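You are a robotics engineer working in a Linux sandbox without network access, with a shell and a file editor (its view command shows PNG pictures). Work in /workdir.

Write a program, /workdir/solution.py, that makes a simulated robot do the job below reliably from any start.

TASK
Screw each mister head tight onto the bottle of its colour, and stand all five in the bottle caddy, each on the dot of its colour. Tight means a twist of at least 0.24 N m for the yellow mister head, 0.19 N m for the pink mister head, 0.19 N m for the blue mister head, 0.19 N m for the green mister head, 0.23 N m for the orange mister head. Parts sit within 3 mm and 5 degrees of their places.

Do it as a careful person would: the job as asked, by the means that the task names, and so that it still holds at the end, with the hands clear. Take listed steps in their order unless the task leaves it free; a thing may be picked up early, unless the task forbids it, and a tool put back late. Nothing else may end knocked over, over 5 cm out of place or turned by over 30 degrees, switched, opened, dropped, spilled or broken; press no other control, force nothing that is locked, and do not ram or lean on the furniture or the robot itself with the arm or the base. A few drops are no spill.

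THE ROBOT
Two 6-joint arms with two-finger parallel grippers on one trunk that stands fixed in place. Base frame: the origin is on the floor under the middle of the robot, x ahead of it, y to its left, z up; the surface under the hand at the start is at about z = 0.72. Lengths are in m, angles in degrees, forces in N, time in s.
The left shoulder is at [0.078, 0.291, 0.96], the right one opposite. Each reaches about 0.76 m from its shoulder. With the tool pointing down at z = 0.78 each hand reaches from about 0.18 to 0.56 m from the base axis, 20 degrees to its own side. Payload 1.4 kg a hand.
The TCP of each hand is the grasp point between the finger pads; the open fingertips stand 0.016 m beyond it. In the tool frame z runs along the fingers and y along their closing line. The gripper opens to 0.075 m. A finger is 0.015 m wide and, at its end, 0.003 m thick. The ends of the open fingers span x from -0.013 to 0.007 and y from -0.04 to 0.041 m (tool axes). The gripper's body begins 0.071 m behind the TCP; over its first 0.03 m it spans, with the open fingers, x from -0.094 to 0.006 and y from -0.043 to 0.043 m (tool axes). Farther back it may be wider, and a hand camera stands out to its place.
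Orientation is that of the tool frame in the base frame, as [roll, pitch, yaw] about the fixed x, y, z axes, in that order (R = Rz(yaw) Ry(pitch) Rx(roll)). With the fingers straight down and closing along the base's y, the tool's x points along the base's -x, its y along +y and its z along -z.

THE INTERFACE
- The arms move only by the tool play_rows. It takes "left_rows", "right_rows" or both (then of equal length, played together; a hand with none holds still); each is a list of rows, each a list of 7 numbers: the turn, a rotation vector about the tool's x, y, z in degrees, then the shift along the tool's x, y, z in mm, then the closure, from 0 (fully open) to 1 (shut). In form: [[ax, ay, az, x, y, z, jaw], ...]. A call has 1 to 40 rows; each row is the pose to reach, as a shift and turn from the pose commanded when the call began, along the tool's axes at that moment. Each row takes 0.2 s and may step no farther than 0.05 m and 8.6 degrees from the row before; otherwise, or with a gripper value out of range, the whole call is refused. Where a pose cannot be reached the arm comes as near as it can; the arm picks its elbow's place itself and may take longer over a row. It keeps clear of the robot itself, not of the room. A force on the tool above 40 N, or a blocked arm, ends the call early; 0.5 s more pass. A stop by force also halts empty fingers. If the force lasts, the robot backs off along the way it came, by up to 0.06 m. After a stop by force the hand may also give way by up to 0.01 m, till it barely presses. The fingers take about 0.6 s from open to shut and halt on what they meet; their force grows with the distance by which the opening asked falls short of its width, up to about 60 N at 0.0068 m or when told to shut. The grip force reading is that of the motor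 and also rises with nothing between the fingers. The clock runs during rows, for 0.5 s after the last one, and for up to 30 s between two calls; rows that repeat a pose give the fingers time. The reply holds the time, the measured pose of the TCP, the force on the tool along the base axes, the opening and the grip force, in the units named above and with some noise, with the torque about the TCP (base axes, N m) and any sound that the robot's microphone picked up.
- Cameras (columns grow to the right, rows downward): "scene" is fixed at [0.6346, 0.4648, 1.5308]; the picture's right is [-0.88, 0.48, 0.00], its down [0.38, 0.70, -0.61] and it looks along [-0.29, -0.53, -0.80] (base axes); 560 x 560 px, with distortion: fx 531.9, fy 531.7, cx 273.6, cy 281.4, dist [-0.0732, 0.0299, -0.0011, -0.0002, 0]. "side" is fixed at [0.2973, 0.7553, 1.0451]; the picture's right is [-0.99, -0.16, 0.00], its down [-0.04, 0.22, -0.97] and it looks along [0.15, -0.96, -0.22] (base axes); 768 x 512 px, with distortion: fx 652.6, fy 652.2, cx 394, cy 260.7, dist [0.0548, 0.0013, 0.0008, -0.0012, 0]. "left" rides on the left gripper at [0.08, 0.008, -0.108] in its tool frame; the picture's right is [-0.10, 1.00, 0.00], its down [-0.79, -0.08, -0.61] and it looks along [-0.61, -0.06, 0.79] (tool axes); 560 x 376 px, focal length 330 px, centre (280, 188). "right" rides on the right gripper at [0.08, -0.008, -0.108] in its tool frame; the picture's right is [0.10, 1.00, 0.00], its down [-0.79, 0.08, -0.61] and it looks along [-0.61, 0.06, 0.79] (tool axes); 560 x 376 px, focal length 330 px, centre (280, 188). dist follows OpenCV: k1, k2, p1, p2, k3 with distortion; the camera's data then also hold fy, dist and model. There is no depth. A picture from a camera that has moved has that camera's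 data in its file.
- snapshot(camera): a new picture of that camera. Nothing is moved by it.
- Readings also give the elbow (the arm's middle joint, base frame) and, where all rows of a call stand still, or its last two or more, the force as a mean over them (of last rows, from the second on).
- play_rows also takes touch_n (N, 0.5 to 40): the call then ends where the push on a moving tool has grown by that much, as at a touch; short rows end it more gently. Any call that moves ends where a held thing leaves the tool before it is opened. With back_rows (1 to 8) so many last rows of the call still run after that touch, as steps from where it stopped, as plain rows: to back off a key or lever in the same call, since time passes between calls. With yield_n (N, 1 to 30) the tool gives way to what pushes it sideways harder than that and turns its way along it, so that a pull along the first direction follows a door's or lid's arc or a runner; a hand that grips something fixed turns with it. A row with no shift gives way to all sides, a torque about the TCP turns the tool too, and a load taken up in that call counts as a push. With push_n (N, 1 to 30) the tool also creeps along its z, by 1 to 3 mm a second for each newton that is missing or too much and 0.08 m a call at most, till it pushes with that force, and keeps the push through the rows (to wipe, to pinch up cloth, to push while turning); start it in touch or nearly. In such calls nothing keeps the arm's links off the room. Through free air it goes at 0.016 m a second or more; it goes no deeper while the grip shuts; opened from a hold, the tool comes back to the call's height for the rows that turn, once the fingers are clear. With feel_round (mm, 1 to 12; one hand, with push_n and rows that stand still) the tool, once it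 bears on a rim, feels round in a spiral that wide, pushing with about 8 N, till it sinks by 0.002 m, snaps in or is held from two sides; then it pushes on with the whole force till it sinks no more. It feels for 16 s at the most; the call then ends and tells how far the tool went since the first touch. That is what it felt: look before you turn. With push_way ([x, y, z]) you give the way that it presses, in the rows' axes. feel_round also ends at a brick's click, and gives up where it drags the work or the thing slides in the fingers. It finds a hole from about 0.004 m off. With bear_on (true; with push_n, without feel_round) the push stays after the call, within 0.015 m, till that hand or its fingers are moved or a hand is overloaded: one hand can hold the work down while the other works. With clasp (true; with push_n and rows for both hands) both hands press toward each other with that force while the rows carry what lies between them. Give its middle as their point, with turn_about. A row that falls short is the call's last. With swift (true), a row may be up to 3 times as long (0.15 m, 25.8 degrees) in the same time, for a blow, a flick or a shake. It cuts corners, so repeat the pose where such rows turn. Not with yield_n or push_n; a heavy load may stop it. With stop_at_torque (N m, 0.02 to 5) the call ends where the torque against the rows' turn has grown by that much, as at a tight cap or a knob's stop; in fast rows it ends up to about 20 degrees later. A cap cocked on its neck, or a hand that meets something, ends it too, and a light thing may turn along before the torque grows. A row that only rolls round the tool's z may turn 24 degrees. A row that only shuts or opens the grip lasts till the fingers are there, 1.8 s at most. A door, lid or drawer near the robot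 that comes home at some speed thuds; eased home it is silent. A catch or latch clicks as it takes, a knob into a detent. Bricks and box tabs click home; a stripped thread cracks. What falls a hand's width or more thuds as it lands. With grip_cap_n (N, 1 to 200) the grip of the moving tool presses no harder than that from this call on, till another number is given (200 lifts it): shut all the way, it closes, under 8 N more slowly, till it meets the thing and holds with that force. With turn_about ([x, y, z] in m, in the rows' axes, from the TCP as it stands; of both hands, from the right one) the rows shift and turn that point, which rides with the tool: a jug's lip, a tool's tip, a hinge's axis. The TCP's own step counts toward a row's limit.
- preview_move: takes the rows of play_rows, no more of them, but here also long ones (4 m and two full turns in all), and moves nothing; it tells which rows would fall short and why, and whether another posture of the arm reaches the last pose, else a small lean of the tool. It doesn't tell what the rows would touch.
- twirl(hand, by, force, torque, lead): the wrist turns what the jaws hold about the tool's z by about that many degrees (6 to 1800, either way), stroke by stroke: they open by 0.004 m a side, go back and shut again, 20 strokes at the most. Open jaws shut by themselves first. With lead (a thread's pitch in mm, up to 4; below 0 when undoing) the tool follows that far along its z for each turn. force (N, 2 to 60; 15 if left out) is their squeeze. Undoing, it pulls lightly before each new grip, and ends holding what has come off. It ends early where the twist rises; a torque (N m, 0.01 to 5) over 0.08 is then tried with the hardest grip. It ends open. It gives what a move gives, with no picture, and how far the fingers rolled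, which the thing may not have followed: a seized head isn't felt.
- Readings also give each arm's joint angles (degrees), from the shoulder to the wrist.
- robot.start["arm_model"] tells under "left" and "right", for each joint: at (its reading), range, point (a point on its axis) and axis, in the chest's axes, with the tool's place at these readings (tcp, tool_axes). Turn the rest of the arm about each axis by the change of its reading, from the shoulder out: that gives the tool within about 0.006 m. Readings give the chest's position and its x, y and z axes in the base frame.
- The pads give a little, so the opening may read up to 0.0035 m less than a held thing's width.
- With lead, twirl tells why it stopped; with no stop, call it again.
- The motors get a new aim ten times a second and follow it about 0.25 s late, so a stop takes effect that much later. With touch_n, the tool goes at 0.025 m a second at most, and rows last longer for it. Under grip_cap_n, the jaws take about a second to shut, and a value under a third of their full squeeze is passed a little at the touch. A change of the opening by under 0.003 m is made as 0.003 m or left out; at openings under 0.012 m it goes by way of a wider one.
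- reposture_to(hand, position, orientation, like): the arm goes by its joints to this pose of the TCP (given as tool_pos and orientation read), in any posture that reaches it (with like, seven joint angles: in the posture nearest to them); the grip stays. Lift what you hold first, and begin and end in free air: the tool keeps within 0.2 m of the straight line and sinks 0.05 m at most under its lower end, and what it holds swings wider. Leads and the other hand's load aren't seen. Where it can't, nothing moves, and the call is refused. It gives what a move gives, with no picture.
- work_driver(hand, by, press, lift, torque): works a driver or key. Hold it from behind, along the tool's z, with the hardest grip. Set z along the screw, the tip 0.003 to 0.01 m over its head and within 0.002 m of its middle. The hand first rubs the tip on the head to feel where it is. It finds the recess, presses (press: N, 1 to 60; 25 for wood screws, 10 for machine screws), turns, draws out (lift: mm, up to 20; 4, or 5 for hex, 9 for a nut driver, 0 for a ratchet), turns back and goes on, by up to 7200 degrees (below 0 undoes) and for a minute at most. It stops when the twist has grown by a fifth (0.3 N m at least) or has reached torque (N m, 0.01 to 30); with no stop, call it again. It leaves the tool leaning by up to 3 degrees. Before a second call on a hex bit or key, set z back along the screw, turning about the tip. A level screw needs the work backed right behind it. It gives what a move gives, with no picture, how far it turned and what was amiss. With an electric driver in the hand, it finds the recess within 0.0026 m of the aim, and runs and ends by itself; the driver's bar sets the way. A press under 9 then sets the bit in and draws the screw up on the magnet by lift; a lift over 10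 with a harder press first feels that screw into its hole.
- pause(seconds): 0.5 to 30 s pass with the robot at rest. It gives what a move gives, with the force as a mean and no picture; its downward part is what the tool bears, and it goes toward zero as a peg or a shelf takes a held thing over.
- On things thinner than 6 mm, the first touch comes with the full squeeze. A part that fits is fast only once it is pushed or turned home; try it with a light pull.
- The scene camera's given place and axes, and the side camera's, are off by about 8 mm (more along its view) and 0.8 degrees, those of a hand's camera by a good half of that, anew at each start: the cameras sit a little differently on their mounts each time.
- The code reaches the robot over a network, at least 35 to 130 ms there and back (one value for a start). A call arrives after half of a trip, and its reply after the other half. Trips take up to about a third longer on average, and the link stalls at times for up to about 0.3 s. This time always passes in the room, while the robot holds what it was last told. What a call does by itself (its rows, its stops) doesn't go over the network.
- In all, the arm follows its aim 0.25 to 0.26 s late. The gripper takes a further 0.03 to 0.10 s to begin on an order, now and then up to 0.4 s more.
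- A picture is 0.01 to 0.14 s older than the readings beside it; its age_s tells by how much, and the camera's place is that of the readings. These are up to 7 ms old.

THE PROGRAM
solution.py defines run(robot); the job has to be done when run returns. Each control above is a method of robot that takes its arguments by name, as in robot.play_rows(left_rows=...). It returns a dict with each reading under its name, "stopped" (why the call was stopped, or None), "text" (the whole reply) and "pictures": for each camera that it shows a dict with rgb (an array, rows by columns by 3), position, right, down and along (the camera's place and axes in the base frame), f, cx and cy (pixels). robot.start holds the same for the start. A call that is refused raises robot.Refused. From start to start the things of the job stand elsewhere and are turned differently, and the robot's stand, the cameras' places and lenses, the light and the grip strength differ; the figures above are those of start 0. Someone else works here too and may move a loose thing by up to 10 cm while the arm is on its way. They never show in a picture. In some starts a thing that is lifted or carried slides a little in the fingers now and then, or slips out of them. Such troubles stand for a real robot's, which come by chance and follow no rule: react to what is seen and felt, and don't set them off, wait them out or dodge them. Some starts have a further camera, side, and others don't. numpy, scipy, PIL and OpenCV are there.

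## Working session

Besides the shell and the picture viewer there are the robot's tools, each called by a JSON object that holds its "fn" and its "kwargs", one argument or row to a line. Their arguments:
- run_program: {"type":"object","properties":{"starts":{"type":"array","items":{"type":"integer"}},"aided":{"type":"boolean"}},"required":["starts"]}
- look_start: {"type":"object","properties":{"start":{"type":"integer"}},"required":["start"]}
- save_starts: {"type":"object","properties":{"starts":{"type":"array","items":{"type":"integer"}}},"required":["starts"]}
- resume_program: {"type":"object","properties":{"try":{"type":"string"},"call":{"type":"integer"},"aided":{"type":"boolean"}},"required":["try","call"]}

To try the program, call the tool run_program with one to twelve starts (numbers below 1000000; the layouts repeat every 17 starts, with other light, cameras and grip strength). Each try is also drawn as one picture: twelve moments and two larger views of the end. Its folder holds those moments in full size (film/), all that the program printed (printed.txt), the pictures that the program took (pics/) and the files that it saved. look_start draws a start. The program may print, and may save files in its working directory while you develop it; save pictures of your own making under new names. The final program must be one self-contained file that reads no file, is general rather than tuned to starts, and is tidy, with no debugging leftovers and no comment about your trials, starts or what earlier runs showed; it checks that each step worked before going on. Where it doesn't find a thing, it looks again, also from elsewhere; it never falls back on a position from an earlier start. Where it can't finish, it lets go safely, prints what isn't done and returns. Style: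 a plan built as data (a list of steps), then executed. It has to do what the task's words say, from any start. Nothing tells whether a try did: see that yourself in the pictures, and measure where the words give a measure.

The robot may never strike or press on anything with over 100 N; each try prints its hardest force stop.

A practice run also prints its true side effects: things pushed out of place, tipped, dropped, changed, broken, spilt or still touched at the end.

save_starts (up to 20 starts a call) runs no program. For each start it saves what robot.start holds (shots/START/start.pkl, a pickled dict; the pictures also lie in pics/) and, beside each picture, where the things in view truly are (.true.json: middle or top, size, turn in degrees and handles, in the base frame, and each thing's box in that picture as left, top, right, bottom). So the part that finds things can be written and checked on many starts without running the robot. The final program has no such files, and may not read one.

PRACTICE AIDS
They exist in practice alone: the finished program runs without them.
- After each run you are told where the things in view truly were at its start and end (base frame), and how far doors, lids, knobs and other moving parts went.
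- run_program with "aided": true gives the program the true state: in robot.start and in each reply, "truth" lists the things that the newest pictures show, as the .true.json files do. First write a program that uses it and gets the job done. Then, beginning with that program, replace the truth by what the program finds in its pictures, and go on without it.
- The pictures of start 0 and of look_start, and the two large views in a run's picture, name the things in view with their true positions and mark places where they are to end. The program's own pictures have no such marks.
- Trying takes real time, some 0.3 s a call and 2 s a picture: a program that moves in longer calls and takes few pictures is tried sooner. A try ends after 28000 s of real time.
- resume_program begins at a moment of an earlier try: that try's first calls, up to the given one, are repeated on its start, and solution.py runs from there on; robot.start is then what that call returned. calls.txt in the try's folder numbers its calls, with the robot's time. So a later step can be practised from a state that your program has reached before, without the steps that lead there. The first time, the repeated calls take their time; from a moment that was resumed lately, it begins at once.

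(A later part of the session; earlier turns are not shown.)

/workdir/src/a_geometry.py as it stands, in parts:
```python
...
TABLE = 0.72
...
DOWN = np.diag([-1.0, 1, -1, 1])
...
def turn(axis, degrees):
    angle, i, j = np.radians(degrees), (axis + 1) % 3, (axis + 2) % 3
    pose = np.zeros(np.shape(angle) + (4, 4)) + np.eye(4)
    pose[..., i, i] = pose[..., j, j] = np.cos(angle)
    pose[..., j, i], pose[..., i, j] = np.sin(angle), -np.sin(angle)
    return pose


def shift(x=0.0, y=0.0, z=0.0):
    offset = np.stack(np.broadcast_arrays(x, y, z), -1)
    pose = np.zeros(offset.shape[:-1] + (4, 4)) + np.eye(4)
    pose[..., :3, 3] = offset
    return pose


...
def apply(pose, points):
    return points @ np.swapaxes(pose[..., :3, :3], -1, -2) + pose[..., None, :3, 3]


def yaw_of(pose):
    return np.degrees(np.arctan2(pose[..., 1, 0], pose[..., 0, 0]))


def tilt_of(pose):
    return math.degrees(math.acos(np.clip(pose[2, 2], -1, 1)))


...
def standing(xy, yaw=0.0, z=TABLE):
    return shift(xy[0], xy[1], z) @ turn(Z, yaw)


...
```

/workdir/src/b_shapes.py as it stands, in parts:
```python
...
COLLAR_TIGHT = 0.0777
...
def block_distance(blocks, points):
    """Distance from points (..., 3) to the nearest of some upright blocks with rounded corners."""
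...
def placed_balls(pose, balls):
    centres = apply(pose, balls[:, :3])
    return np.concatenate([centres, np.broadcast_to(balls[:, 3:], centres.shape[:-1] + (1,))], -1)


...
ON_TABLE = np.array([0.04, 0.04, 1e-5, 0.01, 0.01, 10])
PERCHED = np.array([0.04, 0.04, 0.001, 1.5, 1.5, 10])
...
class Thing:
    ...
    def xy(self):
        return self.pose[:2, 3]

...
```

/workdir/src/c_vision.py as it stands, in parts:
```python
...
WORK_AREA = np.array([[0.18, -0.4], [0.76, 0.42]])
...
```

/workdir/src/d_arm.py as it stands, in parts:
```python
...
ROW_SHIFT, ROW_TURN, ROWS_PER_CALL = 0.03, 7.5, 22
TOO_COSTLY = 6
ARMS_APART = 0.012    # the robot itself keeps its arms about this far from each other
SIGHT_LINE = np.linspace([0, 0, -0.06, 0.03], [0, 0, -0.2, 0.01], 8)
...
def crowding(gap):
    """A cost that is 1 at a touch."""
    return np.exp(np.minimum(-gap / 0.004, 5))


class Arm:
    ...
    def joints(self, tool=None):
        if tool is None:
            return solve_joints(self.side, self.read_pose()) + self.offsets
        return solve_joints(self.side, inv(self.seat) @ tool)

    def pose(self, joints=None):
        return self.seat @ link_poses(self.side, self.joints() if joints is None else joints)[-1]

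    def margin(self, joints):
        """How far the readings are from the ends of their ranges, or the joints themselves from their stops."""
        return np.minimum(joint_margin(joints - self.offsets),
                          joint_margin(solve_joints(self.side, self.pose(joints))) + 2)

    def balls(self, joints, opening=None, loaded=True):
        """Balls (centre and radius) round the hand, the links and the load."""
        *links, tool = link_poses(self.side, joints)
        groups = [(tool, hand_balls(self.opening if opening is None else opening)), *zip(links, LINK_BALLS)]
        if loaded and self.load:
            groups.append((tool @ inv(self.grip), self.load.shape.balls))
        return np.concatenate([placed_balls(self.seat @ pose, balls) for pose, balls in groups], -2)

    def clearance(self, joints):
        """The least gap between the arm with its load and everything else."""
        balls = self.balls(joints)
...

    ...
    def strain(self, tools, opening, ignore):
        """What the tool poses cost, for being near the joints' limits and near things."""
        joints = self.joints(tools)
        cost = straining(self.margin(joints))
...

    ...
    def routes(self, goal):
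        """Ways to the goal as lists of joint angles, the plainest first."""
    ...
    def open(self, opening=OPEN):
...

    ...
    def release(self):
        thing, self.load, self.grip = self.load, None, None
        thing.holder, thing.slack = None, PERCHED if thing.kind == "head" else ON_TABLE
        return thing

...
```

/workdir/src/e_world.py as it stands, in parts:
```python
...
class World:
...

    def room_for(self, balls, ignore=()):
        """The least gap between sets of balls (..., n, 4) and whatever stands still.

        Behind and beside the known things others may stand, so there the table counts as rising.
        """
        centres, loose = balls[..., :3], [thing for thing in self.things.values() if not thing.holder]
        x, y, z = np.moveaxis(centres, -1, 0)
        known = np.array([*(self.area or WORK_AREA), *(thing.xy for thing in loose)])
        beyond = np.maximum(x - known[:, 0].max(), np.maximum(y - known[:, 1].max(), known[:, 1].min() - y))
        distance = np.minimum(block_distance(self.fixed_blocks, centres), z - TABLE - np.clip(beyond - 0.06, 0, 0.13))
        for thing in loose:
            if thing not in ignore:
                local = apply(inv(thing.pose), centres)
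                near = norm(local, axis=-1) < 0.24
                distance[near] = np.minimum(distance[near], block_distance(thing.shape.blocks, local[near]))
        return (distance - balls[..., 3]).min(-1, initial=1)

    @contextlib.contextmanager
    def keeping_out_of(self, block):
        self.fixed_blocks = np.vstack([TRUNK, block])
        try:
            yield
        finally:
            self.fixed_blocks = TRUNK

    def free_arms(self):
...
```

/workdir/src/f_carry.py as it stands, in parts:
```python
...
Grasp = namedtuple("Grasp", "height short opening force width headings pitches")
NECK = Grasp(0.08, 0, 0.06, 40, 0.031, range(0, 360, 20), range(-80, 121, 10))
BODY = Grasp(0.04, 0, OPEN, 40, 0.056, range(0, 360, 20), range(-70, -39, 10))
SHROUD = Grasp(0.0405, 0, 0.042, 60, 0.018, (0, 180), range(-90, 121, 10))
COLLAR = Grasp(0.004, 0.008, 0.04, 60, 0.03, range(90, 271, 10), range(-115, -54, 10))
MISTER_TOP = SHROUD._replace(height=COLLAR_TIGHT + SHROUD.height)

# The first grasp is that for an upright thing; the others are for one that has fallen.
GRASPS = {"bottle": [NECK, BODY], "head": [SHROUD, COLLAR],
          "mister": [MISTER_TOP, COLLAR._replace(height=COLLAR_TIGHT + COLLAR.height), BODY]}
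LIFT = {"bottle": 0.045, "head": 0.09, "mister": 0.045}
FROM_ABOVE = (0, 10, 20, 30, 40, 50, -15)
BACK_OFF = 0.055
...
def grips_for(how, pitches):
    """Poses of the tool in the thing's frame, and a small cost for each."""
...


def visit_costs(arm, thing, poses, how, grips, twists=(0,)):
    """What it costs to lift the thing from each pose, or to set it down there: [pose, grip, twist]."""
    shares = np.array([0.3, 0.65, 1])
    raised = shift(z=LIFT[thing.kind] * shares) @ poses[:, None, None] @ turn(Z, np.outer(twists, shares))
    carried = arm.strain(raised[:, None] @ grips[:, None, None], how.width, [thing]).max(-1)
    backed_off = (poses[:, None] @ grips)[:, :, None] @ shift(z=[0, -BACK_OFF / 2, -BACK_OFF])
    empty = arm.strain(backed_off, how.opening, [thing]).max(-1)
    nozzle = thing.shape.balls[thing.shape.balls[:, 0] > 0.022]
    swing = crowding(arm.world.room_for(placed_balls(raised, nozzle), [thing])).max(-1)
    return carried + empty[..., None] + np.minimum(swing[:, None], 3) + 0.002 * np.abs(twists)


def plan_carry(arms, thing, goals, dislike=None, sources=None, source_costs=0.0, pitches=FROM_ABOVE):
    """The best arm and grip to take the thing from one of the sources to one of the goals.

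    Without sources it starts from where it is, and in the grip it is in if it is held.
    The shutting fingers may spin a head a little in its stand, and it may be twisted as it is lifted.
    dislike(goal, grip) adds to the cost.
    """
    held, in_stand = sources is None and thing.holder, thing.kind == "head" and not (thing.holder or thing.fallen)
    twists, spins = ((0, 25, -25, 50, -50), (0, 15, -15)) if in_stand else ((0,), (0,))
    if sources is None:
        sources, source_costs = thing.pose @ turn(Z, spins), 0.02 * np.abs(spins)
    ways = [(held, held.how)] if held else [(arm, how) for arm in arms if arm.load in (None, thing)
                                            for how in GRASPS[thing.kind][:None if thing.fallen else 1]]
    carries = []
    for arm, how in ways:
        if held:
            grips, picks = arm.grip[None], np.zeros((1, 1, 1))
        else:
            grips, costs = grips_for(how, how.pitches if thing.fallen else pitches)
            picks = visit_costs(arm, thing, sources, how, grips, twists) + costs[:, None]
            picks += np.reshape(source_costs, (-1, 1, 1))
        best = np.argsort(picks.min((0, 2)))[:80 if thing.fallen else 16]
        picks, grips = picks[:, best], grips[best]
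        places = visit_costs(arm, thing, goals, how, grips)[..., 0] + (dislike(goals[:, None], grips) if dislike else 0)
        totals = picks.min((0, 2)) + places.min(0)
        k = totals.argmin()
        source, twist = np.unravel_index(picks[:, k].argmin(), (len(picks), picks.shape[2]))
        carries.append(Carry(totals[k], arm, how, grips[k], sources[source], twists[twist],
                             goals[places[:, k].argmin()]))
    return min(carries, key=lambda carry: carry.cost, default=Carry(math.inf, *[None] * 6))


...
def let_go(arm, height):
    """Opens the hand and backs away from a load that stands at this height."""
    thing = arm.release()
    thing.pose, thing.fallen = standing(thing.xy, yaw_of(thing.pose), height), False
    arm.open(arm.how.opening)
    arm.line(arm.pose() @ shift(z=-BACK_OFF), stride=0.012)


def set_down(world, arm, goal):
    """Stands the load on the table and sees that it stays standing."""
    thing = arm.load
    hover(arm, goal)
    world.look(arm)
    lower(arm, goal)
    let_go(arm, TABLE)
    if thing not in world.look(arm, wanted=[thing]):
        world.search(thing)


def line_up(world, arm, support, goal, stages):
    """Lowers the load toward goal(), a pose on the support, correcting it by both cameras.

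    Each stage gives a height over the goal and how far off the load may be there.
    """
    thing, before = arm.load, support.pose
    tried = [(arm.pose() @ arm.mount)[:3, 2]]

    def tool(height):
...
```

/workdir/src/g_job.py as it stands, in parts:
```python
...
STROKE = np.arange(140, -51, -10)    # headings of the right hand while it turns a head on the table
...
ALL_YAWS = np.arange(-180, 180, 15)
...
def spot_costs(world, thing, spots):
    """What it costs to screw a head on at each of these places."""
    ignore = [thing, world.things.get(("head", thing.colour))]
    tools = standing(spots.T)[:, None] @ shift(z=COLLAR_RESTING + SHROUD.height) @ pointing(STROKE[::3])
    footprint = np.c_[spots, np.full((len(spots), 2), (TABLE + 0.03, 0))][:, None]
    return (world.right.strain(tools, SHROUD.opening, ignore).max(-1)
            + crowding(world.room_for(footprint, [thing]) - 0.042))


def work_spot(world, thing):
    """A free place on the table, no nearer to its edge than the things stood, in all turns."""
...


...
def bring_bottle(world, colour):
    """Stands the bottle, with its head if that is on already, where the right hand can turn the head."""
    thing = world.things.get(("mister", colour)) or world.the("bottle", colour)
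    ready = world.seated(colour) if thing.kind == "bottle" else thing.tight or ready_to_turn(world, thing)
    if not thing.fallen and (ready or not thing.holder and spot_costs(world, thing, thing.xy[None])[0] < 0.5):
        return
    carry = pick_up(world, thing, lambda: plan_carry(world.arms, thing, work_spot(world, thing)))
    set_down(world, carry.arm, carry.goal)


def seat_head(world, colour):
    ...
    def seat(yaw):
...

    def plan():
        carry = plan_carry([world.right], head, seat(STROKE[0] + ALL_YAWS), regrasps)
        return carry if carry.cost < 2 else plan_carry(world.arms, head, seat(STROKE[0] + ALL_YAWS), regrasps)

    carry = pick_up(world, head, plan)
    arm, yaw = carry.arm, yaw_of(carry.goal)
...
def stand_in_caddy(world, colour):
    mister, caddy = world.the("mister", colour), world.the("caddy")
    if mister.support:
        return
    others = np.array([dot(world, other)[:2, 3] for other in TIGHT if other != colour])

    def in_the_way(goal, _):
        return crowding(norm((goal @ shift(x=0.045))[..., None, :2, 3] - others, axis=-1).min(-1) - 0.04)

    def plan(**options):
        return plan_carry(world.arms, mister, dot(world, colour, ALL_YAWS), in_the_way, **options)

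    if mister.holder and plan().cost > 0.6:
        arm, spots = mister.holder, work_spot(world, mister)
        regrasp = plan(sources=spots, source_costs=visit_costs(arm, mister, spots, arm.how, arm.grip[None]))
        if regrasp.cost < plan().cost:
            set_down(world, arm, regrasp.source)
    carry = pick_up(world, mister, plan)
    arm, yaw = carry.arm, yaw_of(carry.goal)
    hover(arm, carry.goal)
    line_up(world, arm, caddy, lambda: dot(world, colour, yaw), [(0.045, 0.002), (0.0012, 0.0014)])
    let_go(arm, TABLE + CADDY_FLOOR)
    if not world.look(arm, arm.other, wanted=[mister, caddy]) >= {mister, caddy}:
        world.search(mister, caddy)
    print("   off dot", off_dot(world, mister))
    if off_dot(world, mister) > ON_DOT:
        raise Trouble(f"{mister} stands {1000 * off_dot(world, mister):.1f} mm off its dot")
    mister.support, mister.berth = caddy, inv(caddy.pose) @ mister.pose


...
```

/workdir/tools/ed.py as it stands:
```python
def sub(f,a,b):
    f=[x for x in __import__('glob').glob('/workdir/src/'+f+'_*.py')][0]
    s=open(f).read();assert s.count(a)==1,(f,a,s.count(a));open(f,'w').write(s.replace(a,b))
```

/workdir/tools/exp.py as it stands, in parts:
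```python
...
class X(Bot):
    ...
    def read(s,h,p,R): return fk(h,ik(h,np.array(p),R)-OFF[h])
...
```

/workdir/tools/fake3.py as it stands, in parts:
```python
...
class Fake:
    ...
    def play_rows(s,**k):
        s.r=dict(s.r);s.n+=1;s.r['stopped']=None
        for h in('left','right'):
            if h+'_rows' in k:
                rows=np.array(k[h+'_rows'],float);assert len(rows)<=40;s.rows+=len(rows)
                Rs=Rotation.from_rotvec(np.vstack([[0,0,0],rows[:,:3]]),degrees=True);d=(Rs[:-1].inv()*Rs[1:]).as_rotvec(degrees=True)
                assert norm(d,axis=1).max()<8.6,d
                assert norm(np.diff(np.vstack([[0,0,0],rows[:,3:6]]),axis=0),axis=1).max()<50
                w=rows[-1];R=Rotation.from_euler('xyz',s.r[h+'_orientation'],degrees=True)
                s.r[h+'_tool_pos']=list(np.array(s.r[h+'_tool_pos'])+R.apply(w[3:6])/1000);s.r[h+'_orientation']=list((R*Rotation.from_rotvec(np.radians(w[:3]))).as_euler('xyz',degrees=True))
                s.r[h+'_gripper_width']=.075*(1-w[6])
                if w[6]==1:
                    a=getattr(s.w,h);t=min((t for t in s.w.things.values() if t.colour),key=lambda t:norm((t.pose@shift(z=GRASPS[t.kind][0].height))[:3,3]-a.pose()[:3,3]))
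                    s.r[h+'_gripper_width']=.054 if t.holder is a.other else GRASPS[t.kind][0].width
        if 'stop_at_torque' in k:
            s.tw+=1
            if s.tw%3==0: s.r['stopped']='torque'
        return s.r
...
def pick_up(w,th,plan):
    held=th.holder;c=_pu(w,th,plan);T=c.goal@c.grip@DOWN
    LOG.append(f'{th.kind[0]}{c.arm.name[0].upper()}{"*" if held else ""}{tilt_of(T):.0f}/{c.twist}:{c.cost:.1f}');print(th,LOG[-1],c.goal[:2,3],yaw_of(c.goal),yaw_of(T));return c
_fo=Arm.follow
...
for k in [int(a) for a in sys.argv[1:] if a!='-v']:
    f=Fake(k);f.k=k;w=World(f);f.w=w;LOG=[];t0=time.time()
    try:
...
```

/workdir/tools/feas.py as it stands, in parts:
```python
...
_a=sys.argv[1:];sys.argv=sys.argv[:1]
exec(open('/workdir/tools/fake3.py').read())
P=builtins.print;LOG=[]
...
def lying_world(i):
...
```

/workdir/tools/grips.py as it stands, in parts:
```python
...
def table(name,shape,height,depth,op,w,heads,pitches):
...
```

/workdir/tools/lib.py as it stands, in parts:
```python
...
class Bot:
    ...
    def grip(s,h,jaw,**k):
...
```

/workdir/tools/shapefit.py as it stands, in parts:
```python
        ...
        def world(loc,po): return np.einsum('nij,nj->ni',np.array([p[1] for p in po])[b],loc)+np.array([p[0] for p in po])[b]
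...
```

```bash
cd /workdir; python - <<'EOF'
exec(open('/workdir/tools/ed.py').read())
s=open('src/e_world.py').read();a=s.index('    def room_for(');b=s.index('    @contextlib.contextmanager')
open('src/e_world.py','w').write(s[:a]+'''    def room_beside(self, balls, ignore=()):
        """The least gap between sets of balls (..., n, 4) and the things that stand still."""
        centres = balls[..., :3]
        distance = block_distance(self.fixed_blocks, centres)
        for thing in self.things.values():
            if thing not in ignore and not thing.holder:
                local = apply(inv(thing.pose), centres)
                near = norm(local, axis=-1) < 0.24
                distance[near] = np.minimum(distance[near], block_distance(thing.shape.blocks, local[near]))
        return (distance - balls[..., 3]).min(-1, initial=1)

    def room_for(self, balls, ignore=()):
        """The same with the table, which counts as rising where unknown things may stand: behind and beside."""
        x, y, z, radius = np.moveaxis(balls, -1, 0)
        known = np.array([*(self.area or WORK_AREA), *(thing.xy for thing in self.things.values() if not thing.holder)])
        beyond = np.maximum(x - known[:, 0].max(), np.maximum(y - known[:, 1].max(), known[:, 1].min() - y))
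        height = z - radius - TABLE - np.clip(beyond - 0.06, 0, 0.13)
        return np.minimum(height.min(-1, initial=1), self.room_beside(balls, ignore))

'''+s[b:])
sub('g','''    footprint = np.c_[spots, np.full((len(spots), 2), (TABLE + 0.03, 0))][:, None]
    return (world.right.strain(tools, SHROUD.opening, ignore).max(-1)
            + crowding(world.room_for(footprint, [thing]) - 0.042))''','''    swept = placed_balls(standing(spots.T), np.array([[0, 0, 0.005, 0.038], [0, 0, 0.12, 0.04]]))
    return world.right.strain(tools, SHROUD.opening, ignore).max(-1) + crowding(world.room_beside(swept, ignore))''')
sub('d','''        thing.holder, thing.slack = None, PERCHED if thing.kind == "head" else ON_TABLE''','''        thing.holder, thing.fallen = None, tilt_of(thing.pose) > 45
        thing.slack = PERCHED if thing.kind == "head" or thing.fallen else ON_TABLE''')
sub('f','''    """Opens the hand and backs away from a load that stands at this height."""
    thing = arm.release()
    thing.pose, thing.fallen = standing(thing.xy, yaw_of(thing.pose), height), False
''','''    """Opens the hand and backs away from a load that lies, or else stands at this height."""
    thing = arm.release()
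    if not thing.fallen:
        thing.pose = standing(thing.xy, yaw_of(thing.pose), height)
''')
sub('f','"""Stands the load on the table and sees that it stays standing."""','"""Puts the load on the table and sees that it stays there."""')
sub('f','range(-70, -39, 10))','range(-110, -39, 10))')
sub('f','''def line_up(''','''def regrasp(world, thing, plan, rests):
    """Puts the held thing down at one of the rests if plan() finds it easier to carry it on from there."""
    arm = thing.holder
    costs = visit_costs(arm, thing, rests, arm.how, arm.grip[None]).ravel()
    easiest = np.argsort(costs)[:120]
    carry = plan(sources=rests[easiest], source_costs=costs[easiest])
    if carry.cost < plan().cost:
        set_down(world, arm, carry.source)


def lying_poses(world, thing):
    """Poses in which the thing would lie free on the table, with the same side up as now."""
    roll = np.degrees(np.arctan2(thing.pose[2, 1], -thing.pose[2, 0]))
    flat = turn(Y, LYING_TILT[thing.kind]) @ turn(Z, roll if thing.kind == "bottle" else math.copysign(90, roll))
    points = apply(flat, np.vstack([part.points for part in thing.shape.parts]))
    flat = shift(*-points.mean(0)[:2], -points[:, 2].min()) @ flat
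    spots = np.array(np.meshgrid(*np.linspace(world.area[0] + [0.025, 0], world.area[1], 8).T)).reshape(2, -1, 1)
    poses = (standing(spots, ALL_YAWS[::2]) @ flat).reshape(-1, 4, 4)
    return poses[world.room_beside(placed_balls(poses, thing.shape.balls), [thing]) > 0.008]


def fetch(world, thing, plan):
    """Picks the thing up for the carry that plan() gives; if it has fallen awkwardly, by way of a better place."""
    if thing.fallen and plan().cost > AWKWARD:
        pick_up(world, thing, lambda: plan_carry(world.arms, thing, thing.pose[None]))
        regrasp(world, thing, plan, lying_poses(world, thing))
    return pick_up(world, thing, plan)


def line_up(''')
sub('f','FROM_ABOVE = ','LYING_TILT = {"bottle": 87, "head": 99, "mister": 103}\nFROM_ABOVE = ')
sub('d','TOO_COSTLY = 6\n','AWKWARD, TOO_COSTLY = 2, 6\n')
sub('f','''def visit_costs(arm, thing, poses, how, grips, twists=(0,)):
    """What it costs to lift the thing from each pose, or to set it down there: [pose, grip, twist]."""
    shares = np.array([0.3, 0.65, 1])''','''def visit_costs(arm, thing, poses, how, grips, twists=(0,), onto=None):
    """What it costs to lift the thing from each pose, or to set it down there: [pose, grip, twist]."""
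    shares, ignore = np.array([0.3, 0.65, 1]), [thing, onto]''')
sub('f','how.width, [thing])','how.width, ignore)')
sub('f','how.opening, [thing])','how.opening, ignore)')
sub('f','''    swing = crowding(arm.world.room_for(placed_balls(raised, nozzle), [thing])).max(-1)
    return carried + empty[..., None] + np.minimum(swing[:, None], 3) + 0.002 * np.abs(twists)''','''    swing = crowding(arm.world.room_beside(placed_balls(raised, nozzle), ignore)).max(-1)
    return carried + empty[..., None] + swing[:, None] + 0.002 * np.abs(twists)''')
sub('f','''def plan_carry(arms, thing, goals, dislike=None, sources=None, source_costs=0.0, pitches=FROM_ABOVE):
    """The best arm and grip to take the thing from one of the sources to one of the goals.
''','''def plan_carry(arms, thing, goals, dislike=None, onto=None, sources=None, source_costs=0.0, pitches=FROM_ABOVE):
    """The best arm and grip to take the thing from one of the sources to one of the goals, which may be `onto` another.
''')
sub('f','''            grips, costs = grips_for(how, how.pitches if thing.fallen else pitches)
            picks = visit_costs(arm, thing, sources, how, grips, twists) + costs[:, None]
            picks += np.reshape(source_costs, (-1, 1, 1))
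        best = np.argsort(picks.min((0, 2)))[:80 if thing.fallen else 16]
        picks, grips = picks[:, best], grips[best]
        places = visit_costs(arm, thing, goals, how, grips)[..., 0] + (dislike(goals[:, None], grips) if dislike else 0)
''','''            grips, costs = grips_for(how, how.pitches if thing.fallen else pitches)
            steepest = np.argsort((sources[0] @ grips)[:, 2, 2])[:140]
            grips, costs = grips[steepest], costs[steepest, None] + np.reshape(source_costs, (-1, 1, 1))
            picks = visit_costs(arm, thing, sources, how, grips, twists) + costs
        best = np.argsort(picks.min((0, 2)))[:None if thing.fallen else 16]
        picks, grips = picks[:, best], grips[best]
        places = visit_costs(arm, thing, goals, how, grips, onto=onto)[..., 0]
        places += dislike(goals[:, None], grips) if dislike else 0
''')
sub('g','''    carry = pick_up(world, thing, lambda: plan_carry(world.arms, thing, work_spot(world, thing)))''','''    carry = fetch(world, thing, lambda **options: plan_carry(world.arms, thing, work_spot(world, thing), **options))''')
sub('g','''    def plan():
        carry = plan_carry([world.right], head, seat(STROKE[0] + ALL_YAWS), regrasps)
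        return carry if carry.cost < 2 else plan_carry(world.arms, head, seat(STROKE[0] + ALL_YAWS), regrasps)

    carry = pick_up(world, head, plan)''','''    def plan(**options):
        for arms in ([world.right], world.arms):
            carry = plan_carry(arms, head, seat(STROKE[0] + ALL_YAWS), regrasps, bottle, **options)
            if carry.cost < AWKWARD:
                break
        return carry

    carry = fetch(world, head, plan)''')
sub('g','''        arm, spots = mister.holder, work_spot(world, mister)
        regrasp = plan(sources=spots, source_costs=visit_costs(arm, mister, spots, arm.how, arm.grip[None]))
        if regrasp.cost < plan().cost:
            set_down(world, arm, regrasp.source)
''','''        regrasp(world, mister, plan, work_spot(world, mister))
''')
s=open('tools/fake3.py').read()
a=s.index("                if w[6]==1:");b=s.index("        if 'stop_at_torque'")
open('tools/fake3.py','w').write(s[:a]+'''                if w[6]==1:
                    a=getattr(s.w,h)
                    if 'grip_cap_n' in k:
                        how=sys._getframe(3).f_locals.get('how');s.wd[h]=how.width if how else .054
                    s.r[h+'_gripper_width']=s.wd[h]
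'''+s[b:].replace("f=Fake(k);","f=Fake(k);"))
s=open('tools/fake3.py').read().replace("s.tw=0","s.tw=0;s.wd={}").replace("""{tilt_of(T):.0f}/{c.twist}""","""{'' if c.how in(NECK,SHROUD,MISTER_TOP) else 'B' if c.how is BODY else 'C'}{tilt_of(c.grip@DOWN)*np.sign((c.grip@DOWN)[2,0]):.0f}/{c.twist}""")
open('tools/fake3.py','w').write(s)
EOF
cat > tools/feas2.py <<'EOF'
exec(open('/workdir/tools/feas.py').read().split("if __name__")[0])
ok=0
for i in range(N):
    w,th,b=lying_world(i);t0=time.time();LOG=[];d=th.pose[:3,2];o=f'{th.xy.round(2)} {math.degrees(math.atan2(d[1],d[0])):4.0f}'
    try: (seat_head if kind=='head' else bring_bottle)(w,th.colour);ok+=1
    except Trouble as t: LOG.append('FAIL '+str(t)[:14])
    P(o,*LOG,f't{time.time()-t0:.0f}',end=' |' if i%2==0 else '\n',flush=True)
P('ok',ok,N)
EOF
(timeout 570 python tools/feas2.py bottle 40 > out/f1.txt 2>&1 &  timeout 570 python tools/feas2.py head 40 > out/f2.txt 2>&1; wait); cat out/f1.txt out/f2.txt
```

```text
[0.21 0.14]    4 bL90/0:1.4 bR-40/0:0.2 t14 |[0.55 0.31]  -24 bL110/0:0.9 bR-40/0:0.4 t13
[0.47 0.21]   69 bL90/0:1.3 bL60/0:0.4 t12 |[0.25 0.05]  -85 [grasp m10 c-1] bR-30/0:0.7 t3
[0.49 0.02]  -55 bR-80/0:4.0 bR60/0:0.3 t13 |[0.34 0.28] -132 bL-70/0:1.1 bL60/0:0.4 t14
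[0.28 0.08] -104 bL70/0:0.4 t3 |[0.48 0.1 ]   44 bL70/0:0.9 t4
[0.58 0.18]   98 bL110/0:3.3 bR-40/0:0.2 t12 |[0.29 0.1 ] -110 bR-30/0:0.7 t6
[0.24 0.17]  -81 bR-40/0:0.7 t4 |[0.29 0.13] -104 bR-30/0:1.1 t3
[0.37 0.18]   51 bL60/0:0.4 FAIL the left arm f t5 |[0.52 0.11]  123 bL-70/0:0.8 bR-40/0:0.2 t13
[0.32 0.16] -177 bLB-90/0:0.7 bL-40/0:0.3 t13 |[0.31 0.23]  169 bLB-90/0:0.8 bL-40/0:0.2 t15
[0.27 0.2 ]  -26 bRB-90/0:2.7 bL-40/0:0.3 t14 |[0.25 0.18]  -64 bL60/0:1.1 t3
[0.25 0.15]  -71 bR-40/0:0.4 t3 |[0.33 0.21]  143 bLB-70/0:0.6 bL-40/0:0.3 t14
[0.24 0.  ]  -61 bR-40/0:0.3 t3 |[0.32 0.26]  102 bLB-80/0:0.6 bL50/0:0.3 t13
[0.36 0.22]  108 bL-80/0:1.3 bR-40/0:0.2 t13 |[0.34 0.25]   19 bL70/0:1.6 t3
[ 0.25 -0.  ] -101 bR-40/0:0.4 t3 |[0.54 0.26]  -20 bL110/0:0.7 bR-40/0:0.3 t9
[0.6  0.13] -126 bR-50/0:1.0 t4 |[0.28 0.01]   71 bL-40/0:0.4 t3
[0.34 0.14]  145 bLB-70/0:0.5 bL50/0:0.3 t13 |[0.31 0.12]  174 bLB-90/0:0.9 bL50/0:0.3 t13
[0.59 0.18]   63 bL100/0:0.9 bR-40/0:0.3 t12 |[0.23 0.16]   -9 bRB-80/0:3.3 bR60/0:0.4 t15
[0.44 0.3 ] -137 bLB-90/0:1.2 bR-40/0:0.2 t14 |[0.42 0.16]   90 bL60/0:0.4 t4
[0.31 0.1 ] -131 bL120/0:0.7 bL50/0:0.3 t18 |[0.23 0.19]  -39 bRB-60/0:0.4 bR60/0:0.4 t23
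[0.25 0.14] -116 bR-80/0:0.9 bL-40/0:0.2 t19 |[0.35 0.23]  -50 FAIL no way to carr t3
[0.63 0.13]  -64 bL120/0:1.1 bR-40/0:0.4 t13 |[0.31 0.18]   46 bLB-70/0:3.0 bR-50/0:0.3 t15
ok 38 40
[ 0.5  -0.04]   81 hLC-55/0:0.8 hRC-55/0:1.3 t4 |[ 0.3  -0.09]  111 hLC-75/0:1.6 hLC-55/0:1.5 t5
[ 0.65 -0.03]  156 hRC-65/0:3.1 hRC-55/0:2.0 t8 |[ 0.46 -0.08]   21 FAIL no way to carr t1
[ 0.53 -0.06]   58 FAIL no way to carr t1 |[ 0.25 -0.09] -170 [grasp m11 c-8] hLC-115/0:4.3 hLC-55/0:1.1 t6
[ 0.3  -0.24]  144 hRC-85/0:0.8 [grasp m10 c-0] hLC-65/0:5.7 t7 |[ 0.27 -0.14] -161 FAIL no way to carr t1
[ 0.24 -0.18] -143 FAIL no way to carr t1 |[0.53 0.06]  -14 FAIL no way to carr t1
[ 0.56 -0.05]  155 hRC-65/0:0.8 hLC-55/0:1.4 t9 |[ 0.37 -0.17]  -81 FAIL no way to carr t1
[ 0.34 -0.06]   52 hLC-65/0:3.7 hLC-55/0:1.1 t6 |[ 0.27 -0.2 ]  -31 hRC-105/0:1.9 FAIL no way to carr t9
[ 0.31 -0.05]   29 hLC-85/0:2.0 hLC-55/0:1.1 t6 |[ 0.33 -0.23]  177 hRC-85/0:1.8 hLC-55/0:2.4 t9
[ 0.49 -0.18]    3 FAIL no way to carr t1 |[ 0.27 -0.14] -147 FAIL no way to carr t1
[ 0.58 -0.14]   81 hRC-115/0:2.0 hLC-55/0:3.0 t8 |[ 0.31 -0.13]  -63 hRC-55/0:1.3 t1
[ 0.33 -0.07]  105 hLC-75/0:1.7 hRC-55/0:1.1 t2 |[ 0.27 -0.11]  103 hLC-65/0:0.5 hLC-55/0:1.8 t7
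[ 0.57 -0.09]  -16 FAIL no way to carr t1 |[ 0.27 -0.15]  135 hRC-105/0:1.2 [hover m-1 c29] [lower m-1 c1000] [lower m-1 c1000] [let_go m-1 c1000] [park m-1 c45] hLC-55/0:2.2 t9
[ 0.48 -0.08]   95 FAIL no way to carr t1 |[ 0.33 -0.06]  119 FAIL no way to carr t1
[0.32 0.13]    7 hRC-115/0:4.8 FAIL no way to carr t7 |[ 0.58 -0.  ]    3 FAIL no way to carr t1
[ 0.29 -0.17]  145 hRC-95/0:0.7 hRC-55/0:1.2 t4 |[ 0.27 -0.19] -132 FAIL no way to carr t1
[ 0.5  -0.06]   34 FAIL no way to carr t1 |[ 0.37 -0.08]  150 FAIL no way to carr t1
[ 0.28 -0.17]  -92 hRC-75/0:1.1 hLC-55/0:2.6 t9 |[ 0.28 -0.16] -147 FAIL no way to carr t1
[ 0.28 -0.07] -167 FAIL no way to carr t1 |[0.27 0.07]   54 hLC-65/0:0.8 hLC-55/0:1.1 t8
[ 0.3  -0.08]  101 hLC-65/0:1.1 FAIL no way to carr t8 |[ 0.31 -0.13]  126 hLC-65/0:1.3 hRC-55/0:1.1 t3
[ 0.3  -0.18] -126 hRC-75/0:0.6 hRC-65/0:1.2 t3 |[ 0.3  -0.09]  105 hLC-65/0:2.4 hLC-55/0:1.5 t7
ok 20 40
```

```bash
cd /workdir; cat > tools/feas3.py <<'EOF'
exec(open('/workdir/tools/feas.py').read().split("if __name__")[0])
for i in range(N):
    w,th,b=lying_world(i);d=th.pose[:3,2];o=f'{th.xy.round(2)} {math.degrees(math.atan2(d[1],d[0])):4.0f}'
    best=(1e9,)
    for a in w.arms:
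        for how in GRASPS[kind]:
            G,_=grips_for(how,how.pitches);c=visit_costs(a,th,th.pose[None],how,G).ravel();k=c.argmin()
            T=th.pose@G[k];q=a.joints(T);B=a.balls(q,how.opening,False)
            if c[k]<best[0]: best=(c[k],a.name[0],f'p{tilt_of(G[k]@DOWN):.0f} m{a.margin(q):.0f} side{1000*w.room_beside(B,[th]):.0f} all{1000*w.room_for(B,[th]):.0f} ball{np.argmin(w.room_for(B[:,None],[th]))}')
    P(o,f'{best[0]:.1f}',*best[1:],end=' |' if i%2==0 else '\n',flush=True)
EOF
timeout 570 python tools/feas3.py head 40; cat > tools/grips2.py <<'EOF'
exec(open('/workdir/tools/grips.py').read().split("for hh in")[0])
table('collar',h,lambda p:.004,.008,.04,.0306,range(60,151,10),[-125,-115,-95,-75,-55,-45,-35,45,65,75,85,95,105,115,125,135])
EOF
timeout 200 python tools/grips2.py
```

```text
[ 0.5  -0.04]   81 0.2 l p55 m32 side6 all6 ball22 |[ 0.3  -0.09]  111 0.6 l p75 m72 side2 all2 ball32
[ 0.65 -0.03]  156 1.4 r p65 m34 side1 all-1 ball0 |[ 0.46 -0.08]   21 22.2 l p75 m-7 side-25 all-25 ball14
[ 0.53 -0.06]   58 25.9 l p115 m-10 side-9 all-9 ball23 |[ 0.25 -0.09] -170 1.9 l p115 m56 side-2 all-2 ball34
[ 0.3  -0.24]  144 0.2 r p95 m39 side7 all7 ball2 |[ 0.27 -0.14] -161 22.7 r p80 m-7 side-22 all-146 ball52
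[ 0.24 -0.18] -143 16.8 r p65 m-6 side-105 all-105 ball12 |[0.53 0.06]  -14 10.6 r p95 m-6 side-11 all-11 ball14
[ 0.56 -0.05]  155 0.2 r p65 m45 side7 all6 ball0 |[ 0.37 -0.17]  -81 116.8 r p65 m30 side-17 all-17 ball14
[ 0.34 -0.06]   52 1.7 l p65 m30 side2 all2 ball41 |[ 0.27 -0.2 ]  -31 0.7 r p105 m9 side8 all4 ball0
[ 0.31 -0.05]   29 0.8 l p85 m22 side5 all5 ball15 |[ 0.33 -0.23]  177 0.7 r p85 m35 side13 all2 ball0
[ 0.49 -0.18]    3 8.9 l p115 m-6 side-20 all-20 ball25 |[ 0.27 -0.14] -147 8.8 l p115 m37 side-8 all-8 ball26
[ 0.58 -0.14]   81 0.7 r p115 m7 side4 all4 ball0 |[ 0.31 -0.13]  -63 0.1 r p65 m23 side23 all10 ball0
[ 0.33 -0.07]  105 0.7 l p75 m73 side12 all11 ball2 |[ 0.27 -0.11]  103 0.1 l p65 m63 side25 all11 ball2
[ 0.57 -0.09]  -16 11.2 r p115 m-6 side-24 all-24 ball20 |[ 0.27 -0.15]  135 0.3 r p105 m33 side5 all4 ball0
[ 0.48 -0.08]   95 16.3 r p65 m-6 side-14 all-14 ball31 |[ 0.33 -0.06]  119 16.4 r p55 m-5 side-16 all-16 ball3
[0.32 0.13]    7 2.1 r p115 m2 side16 all1 ball2 |[ 0.58 -0.  ]    3 25.9 l p90 m-10 side-28 all-53 ball41
[ 0.29 -0.17]  145 0.1 r p95 m41 side17 all9 ball0 |[ 0.27 -0.19] -132 25.9 l p115 m-10 side-25 all-25 ball19
[ 0.5  -0.06]   34 25.9 l p115 m-10 side-18 all-18 ball15 |[ 0.37 -0.08]  150 10.5 l p55 m62 side-9 all-9 ball3
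[ 0.28 -0.17]  -92 0.4 r p75 m20 side4 all4 ball0 |[ 0.28 -0.16] -147 4.8 r p85 m35 side-6 all-6 ball40
[ 0.28 -0.07] -167 2.9 r p115 m41 side-2 all-2 ball0 |[0.27 0.07]   54 0.2 l p75 m35 side6 all6 ball40
[ 0.3  -0.08]  101 0.4 l p65 m64 side6 all6 ball0 |[ 0.31 -0.13]  126 0.5 l p65 m71 side4 all4 ball12
[ 0.3  -0.18] -126 0.1 r p75 m28 side37 all10 ball0 |[ 0.3  -0.09]  105 1.0 l p65 m58 side6 all2 ball0
collar rows: pitch; cols heading [60, 70, 80, 90, 100, 110, 120, 130, 140, 150]  (closed mm/open mm)
 -125   0/-1    0/-0    0/1     0/2     0/2     0/2     0/4     0/5     0/5     0/5  
 -115   0/-2    0/-1    0/1     0/2     0/2     0/2     0/3     0/5     0/5     0/5  
  -95  -2/-3    0/-2    0/-1    0/1     0/2     0/2     0/2     0/4     0/5     0/5  
  -75  -3/-3   -1/-3    0/-2    0/0     0/1     0/2     0/3     0/4     0/5     0/5  
  -55  -3/-4   -3/-3   -1/-3    0/-1    0/0     0/2     0/3     0/5     0/5     0/5  
  -45  -4/-4   -3/-4   -3/-3   -1/-3    0/-0    0/2     0/4     0/5     0/5     0/4  
  -35  -6/-6   -4/-4   -4/-4   -1/-3   -0/-1   -2/1    -1/2    -1/2    -1/1    -2/2  
   45  -5/-1   -6/-4   -9/-8   -8/-8   -9/-8   -9/-8   -8/-8   -8/-8   -8/-7   -7/-5 
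   65  -2/-1   -2/-1   -3/-3   -2/-4   -4/-4   -6/-6   -7/-8   -8/-7   -8/-7   -6/-5 
   75  -0/-1   -0/-1    0/-2   -0/-3   -2/-3   -4/-4   -4/-4   -6/-7   -7/-6   -7/-5 
   85   0/-0    0/-1    0/-1    0/-2   -0/-4   -2/-4   -4/-4   -4/-4   -4/-4   -4/-5 
   95   0/1     0/-1    0/-1    0/-2   -0/-3   -2/-3   -3/-4   -4/-4   -3/-3   -3/-2 
  105   0/2     0/-0    0/-1    0/-1    0/-2   -1/-3   -3/-3   -3/-3   -3/-3   -3/-2 
  115   0/3     0/1     0/-0    0/-1    0/-2   -0/-3   -2/-3   -3/-3   -3/-3   -3/-2 
  125   0/4     0/2     0/0     0/-1    0/-1    0/-3   -1/-3   -3/-3   -3/-3   -3/-2 
  135   0/4     0/3     0/1     0/-0    0/-1    0/-2   -0/-3   -2/-3   -2/-2   -2/-2 
```

```bash
cd /workdir; python - <<'EOF'
exec(open('/workdir/tools/ed.py').read())
sub('f','''COLLAR = Grasp(0.004, 0.008, 0.04, 60, 0.03, range(90, 271, 10), range(-115, -54, 10))
MISTER_TOP = SHROUD._replace(height=COLLAR_TIGHT + SHROUD.height)
''','''COLLAR = Grasp(0.004, 0.008, 0.04, 60, 0.03, range(95, 266, 10), range(-115, -44, 10))
COLLAR_REVERSED = COLLAR._replace(headings=(60, 75, 90, -60, -75, -90), pitches=(85, 95, 105))
''')
sub('f','''GRASPS = {"bottle": [NECK, BODY], "head": [SHROUD, COLLAR],
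          "mister": [MISTER_TOP, COLLAR._replace(height=COLLAR_TIGHT + COLLAR.height), BODY]}
''','''GRASPS = {"bottle": [NECK, BODY], "head": [SHROUD, COLLAR, COLLAR_REVERSED]}
GRASPS["mister"] = [how._replace(height=COLLAR_TIGHT + how.height) for how in GRASPS["head"]] + [BODY]
MISTER_TOP = GRASPS["mister"][0]
''')
EOF
(timeout 570 python tools/feas2.py mister 30 > out/f1.txt 2>&1 &  timeout 570 python tools/feas2.py head 40 > out/f2.txt 2>&1; wait); cat out/f1.txt out/f2.txt
```

```text
[0.28 0.02]  115 mLB-60/0:0.8 mRC-55/0:0.9 t9 |[0.24 0.  ]  -55 mRB-70/0:0.7 mRC-55/0:2.4 t10
[0.25 0.13]   68 mLB-70/0:0.6 mRC-55/0:0.9 t11 |[ 0.26 -0.09]   79 mLC-55/0:1.7 t4
[0.28 0.01]  121 mLC-95/0:1.0 mLC-55/0:0.7 t10 |[ 0.32 -0.16] -110 mRC-85/0:0.8 mRC-55/0:0.9 t11
[ 0.32 -0.02]   85 mLB-70/0:0.6 [grasp m43 c-2] mLC-55/0:2.8 t9 |[0.24 0.09]  -66 mRC-55/0:1.2 t3
[0.25 0.03]  -68 mRB-70/0:0.8 FAIL no way to carr t7 |[ 0.26 -0.01]  -93 mRC-55/0:0.6 mLC-55/0:1.1 [hover m1 c25] t8
[ 0.34 -0.08] -176 mRC-115/0:1.7 mLC-55/0:1.2 t12 |[ 0.25 -0.1 ]   77 mLB-70/0:0.8 mRC-55/0:0.8 t16
[ 0.22 -0.02]   89 mLB-80/0:0.8 mLC-55/0:0.6 t11 |[0.26 0.07]   87 mLC-55/0:0.8 [let_go m0 c1000] mRC-55/0:0.9 t9
[0.23 0.01]  -64 [grasp m17 c-1] mRC-55/0:2.0 t3 |[ 0.31 -0.05]   94 mLC-55/0:1.2 t2
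[ 0.36 -0.17]  158 mRB-90/0:1.0 mRC-65/0:0.6 t11 |[ 0.25 -0.08]  108 mLC-55/0:1.8 t2
[ 0.24 -0.04]  -35 mRB-80/0:0.9 mRC-55/0:0.6 t11 |[ 0.28 -0.03]  107 mLC-55/0:1.4 t3
[0.26 0.03]  -89 mRC-55/0:0.5 t3 |[0.3  0.08]  115 mLC-55/0:1.4 t3
[ 0.36 -0.13]  146 mRC105/0:3.5 mRC-65/0:0.6 t8 |[ 0.25 -0.06]   62 mLC-65/0:1.6 t3
[ 0.35 -0.02] -141 mRB-70/0:0.6 FAIL no way to carr t8 |[0.25 0.01]  111 mLB-70/0:0.7 FAIL no way to carr t6
[ 0.33 -0.02] -142 mRB-90/0:0.9 mLB-50/0:5.1 [hover m-0 c20] [lower m-0 c1000] [lower m-0 c1000] t12 |[ 0.25 -0.01]  -73 mRC-55/0:2.0 t3
[ 0.24 -0.03]  -78 mRC-55/0:0.8 t3 |[ 0.25 -0.05]  102 mLB-60/0:0.5 mLC-55/0:1.9 t7
ok 27 30
[ 0.5  -0.04]   81 hLC-65/0:1.4 hRC-55/0:1.6 t4 |[ 0.3  -0.09]  111 hRC105/0:1.7 hLC-55/0:1.5 t6
[ 0.65 -0.03]  156 hRC-75/0:4.9 hLC-55/0:1.5 t11 |[ 0.46 -0.08]   21 [grasp m9 c-0] hRC105/0:4.0 hLC-55/0:2.7 t11
[ 0.53 -0.06]   58 FAIL no way to carr t1 |[ 0.25 -0.09] -170 [grasp m10 c-4] hLC-115/0:3.9 hLC-55/0:1.2 t9
[ 0.3  -0.24]  144 hRC-95/0:0.9 FAIL no way to carr t9 |[ 0.27 -0.14] -161 FAIL no way to carr t1
[ 0.24 -0.18] -143 FAIL no way to carr t1 |[0.53 0.06]  -14 FAIL no way to carr t1
[ 0.56 -0.05]  155 hRC-75/0:1.2 hRC-45/0:3.2 t9 |[ 0.37 -0.17]  -81 [grasp m14 c-2] hRC85/0:2.5 hRC-65/0:1.2 t4
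[ 0.34 -0.06]   52 hRC95/0:2.3 [hover m0 c18] hLC-55/0:1.2 t7 |[ 0.27 -0.2 ]  -31 hRC95/0:1.8 [hover m0 c19] hLC-55/0:2.5 t9
[ 0.31 -0.05]   29 [grasp m1 c14] hLC-65/0:2.0 t2 |[ 0.33 -0.23]  177 hRC-85/0:1.3 FAIL no way to carr t12
[ 0.49 -0.18]    3 hRC105/0:3.2 hLC-55/0:2.3 t11 |[ 0.27 -0.14] -147 hLC105/0:1.8 hRC-45/0:4.2 t9
[ 0.58 -0.14]   81 hRC-115/0:2.1 hLC-45/0:3.1 t9 |[ 0.31 -0.13]  -63 hRC-55/0:1.0 t1
[ 0.33 -0.07]  105 hLC-75/0:1.9 hRC-55/0:1.5 t3 |[ 0.27 -0.11]  103 hLC-65/0:0.5 hLC-55/0:1.3 t7
[ 0.57 -0.09]  -16 FAIL no way to carr t1 |[ 0.27 -0.15]  135 hRC105/0:1.1 hLC-55/0:1.9 t9
[ 0.48 -0.08]   95 FAIL no way to carr t1 |[ 0.33 -0.06]  119 FAIL no way to carr t1
[0.32 0.13]    7 hRC-115/0:4.9 FAIL no way to carr t9 |[ 0.58 -0.  ]    3 FAIL no way to carr t1
[ 0.29 -0.17]  145 hRC95/0:0.8 hRC-55/0:1.0 t4 |[ 0.27 -0.19] -132 FAIL no way to carr t1
[ 0.5  -0.06]   34 FAIL no way to carr t1 |[ 0.37 -0.08]  150 FAIL no way to carr t1
[ 0.28 -0.17]  -92 hRC-75/0:1.1 hRC-45/0:3.9 t10 |[ 0.28 -0.16] -147 hLC105/0:1.7 FAIL no way to carr t6
[ 0.28 -0.07] -167 [grasp m14 c-1] hLC105/0:4.1 hLC-55/0:2.5 t9 |[0.27 0.07]   54 hLC-55/0:1.4 t2
[ 0.3  -0.08]  101 hLC-65/0:1.3 hRC-45/0:5.4 t8 |[ 0.31 -0.13]  126 hRC95/0:0.7 hRC-55/0:1.4 t4
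[ 0.3  -0.18] -126 hRC-75/0:0.7 hRC-65/0:1.2 t4 |[ 0.3  -0.09]  105 hLC-65/0:3.0 hLC-55/0:1.5 t8
ok 25 40
```

```bash
cd /workdir; cat > tools/feas2.py <<'EOF'
exec(open('/workdir/tools/feas.py').read().split("if __name__")[0])
ok=0;only=[int(x) for x in _a[2:]]
for i in range(N):
    w,th,b=lying_world(i)
    if only and i not in only: continue
    t0=time.time();LOG=[];d=th.pose[:3,2];o=f'{i} {th.xy.round(2)} {math.degrees(math.atan2(d[1],d[0])):4.0f}'
    for _ in range(3):
        try: (seat_head if kind=='head' else bring_bottle)(w,th.colour);ok+=1;break
        except Trouble as t:
            LOG.append('FAIL '+str(t)[:24])
            if 'free way' in str(t):
                a=th.holder;P('clear',a.clearance(a.joints()),a.margin(a.joints()),a.joints(),th.pose[:3,3],traceback.format_exc()[-500:-200])
    P(o,*LOG,f't{time.time()-t0:.0f}',flush=True)
P('ok',ok,N)
EOF
(timeout 570 python tools/feas2.py bottle 40 12 37 > out/f1.txt 2>&1 &  timeout 570 python tools/feas2.py head 40 6 15 26 35 > out/f2.txt 2>&1; wait); cat out/f1.txt out/f2.txt
```

```text
clear 0.025340653169539915 18.102798805323403 [-2.9149 53.3553 80.0973 68.3099 73.44   46.7854] [0.3708 0.1768 0.7909] rld, carry.arm, carry.goal)
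    ~~~~~~~~^^^^^^^^^^^^^^^^^^^^^^^^^^^^^^
  File "/workdir/src/f_carry.py", line 147, in set_down
    hover(arm, goal)
    ~~~~~^^^^^^^^^^^
  File "/workdir/src/f_carry.py", line 125, in hover
    arm.travel(shift(z=LIFT[arm.load.kind]) @ goal @ arm.grip)
    ~~~~~~~~~~^
clear 0.025340653169539915 18.102798805323403 [-2.9149 53.3553 80.0973 68.3099 73.44   46.7854] [0.3708 0.1768 0.7909] rld, carry.arm, carry.goal)
    ~~~~~~~~^^^^^^^^^^^^^^^^^^^^^^^^^^^^^^
  File "/workdir/src/f_carry.py", line 147, in set_down
    hover(arm, goal)
    ~~~~~^^^^^^^^^^^
  File "/workdir/src/f_carry.py", line 125, in hover
    arm.travel(shift(z=LIFT[arm.load.kind]) @ goal @ arm.grip)
    ~~~~~~~~~~^
clear 0.025340653169539915 18.102798805323403 [-2.9149 53.3553 80.0973 68.3099 73.44   46.7854] [0.3708 0.1768 0.7909] rld, carry.arm, carry.goal)
    ~~~~~~~~^^^^^^^^^^^^^^^^^^^^^^^^^^^^^^
  File "/workdir/src/f_carry.py", line 147, in set_down
    hover(arm, goal)
    ~~~~~^^^^^^^^^^^
  File "/workdir/src/f_carry.py", line 125, in hover
    arm.travel(shift(z=LIFT[arm.load.kind]) @ goal @ arm.grip)
    ~~~~~~~~~~^
12 [0.37 0.18]   51 bL60/0:0.4 FAIL the left arm finds no fr bL*60/0:0.0 FAIL the left arm finds no fr bL*60/0:0.0 FAIL the left arm finds no fr t7
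37 [0.35 0.23]  -50 FAIL no way to carry the oran FAIL no way to carry the oran FAIL no way to carry the oran t5
ok 0 40
6 [ 0.3  -0.24]  144 hRC-95/0:0.9 FAIL no way to carry the gree hLC-95/0:1.0 hLC-55/0:1.2 t17
15 [ 0.33 -0.23]  177 hRC-85/0:1.3 FAIL no way to carry the gree hLC-85/0:0.9 hLC-55/0:1.8 t19
26 [0.32 0.13]    7 hRC-115/0:4.9 FAIL no way to carry the oran hRC-65/0:0.7 hRC-45/0:2.8 t17
35 [0.27 0.07]   54 hLC-55/0:1.4 t2
ok 4 40
```

```bash
cd /workdir; cat > tools/feas4.py <<'EOF'
exec(open('/workdir/tools/feas.py').read().split("if __name__")[0])
for i in range(13): w,th,b=lying_world(i)
carry=fetch(w,th,lambda **o: plan_carry(w.arms,th,work_spot(w,th),**o));a=carry.arm
goal=shift(z=.045)@carry.goal@a.grip
P(a.joints(),a.joints(goal),a.clearance(a.joints(goal)),a.margin(a.joints(goal)),carry.goal[:3,3])
for r in itertools.islice(a.routes(goal),24):
    path=np.vstack([np.linspace(x,y,2+int(abs(y-x).max()/3)) for x,y in itertools.pairwise(r)])
    c=a.clearance(path);B=a.balls(path[c.argmin()])
    P(len(r),a.margin(a.joints(a.pose(path))).min().round(1),c.min().round(3),c.argmin(),len(c),w.room_for(B).round(3),np.argmin(w.room_for(B[:,None])))
EOF
timeout 300 python tools/feas4.py bottle 1
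```

```text
[-2.9149 53.3553 80.0973 68.3099 73.44   46.7854] [ 40.6269  11.6034 142.1213 -10.5626  38.663  -46.1872] 0.03429624342823585 32.8787223140248 [ 0.258 -0.     0.72 ]
2 18.1 -0.027 18 32 -0.027 32
3 7.8 -0.024 19 37 -0.024 54
3 18.1 -0.025 14 35 -0.025 54
4 7.8 -0.024 19 40 -0.024 54
3 0.4 -0.024 22 41 -0.024 54
3 18.1 -0.02 14 39 -0.02 54
4 0.4 -0.008 20 46 -0.008 53
3 -8.0 -0.024 25 46 -0.024 53
3 18.1 -0.022 10 42 -0.022 53
4 -8.0 0.025 0 52 0.025 63
3 -18.2 -0.015 31 52 -0.015 53
3 18.1 -0.024 11 45 -0.024 53
4 -18.2 0.025 0 58 0.025 63
3 -29.1 -0.005 37 58 -0.005 53
3 18.1 -0.024 10 48 -0.024 53
4 -29.1 0.025 0 64 0.025 63
4 18.1 -0.025 18 36 -0.025 34
4 18.1 -0.031 16 36 -0.031 53
4 18.1 -0.037 12 36 -0.037 53
4 18.1 -0.028 21 39 -0.028 15
4 18.1 -0.035 8 40 -0.035 54
4 18.1 -0.025 28 39 -0.025 57
4 18.1 -0.047 34 44 -0.047 57
4 18.1 -0.033 27 39 -0.033 21
```

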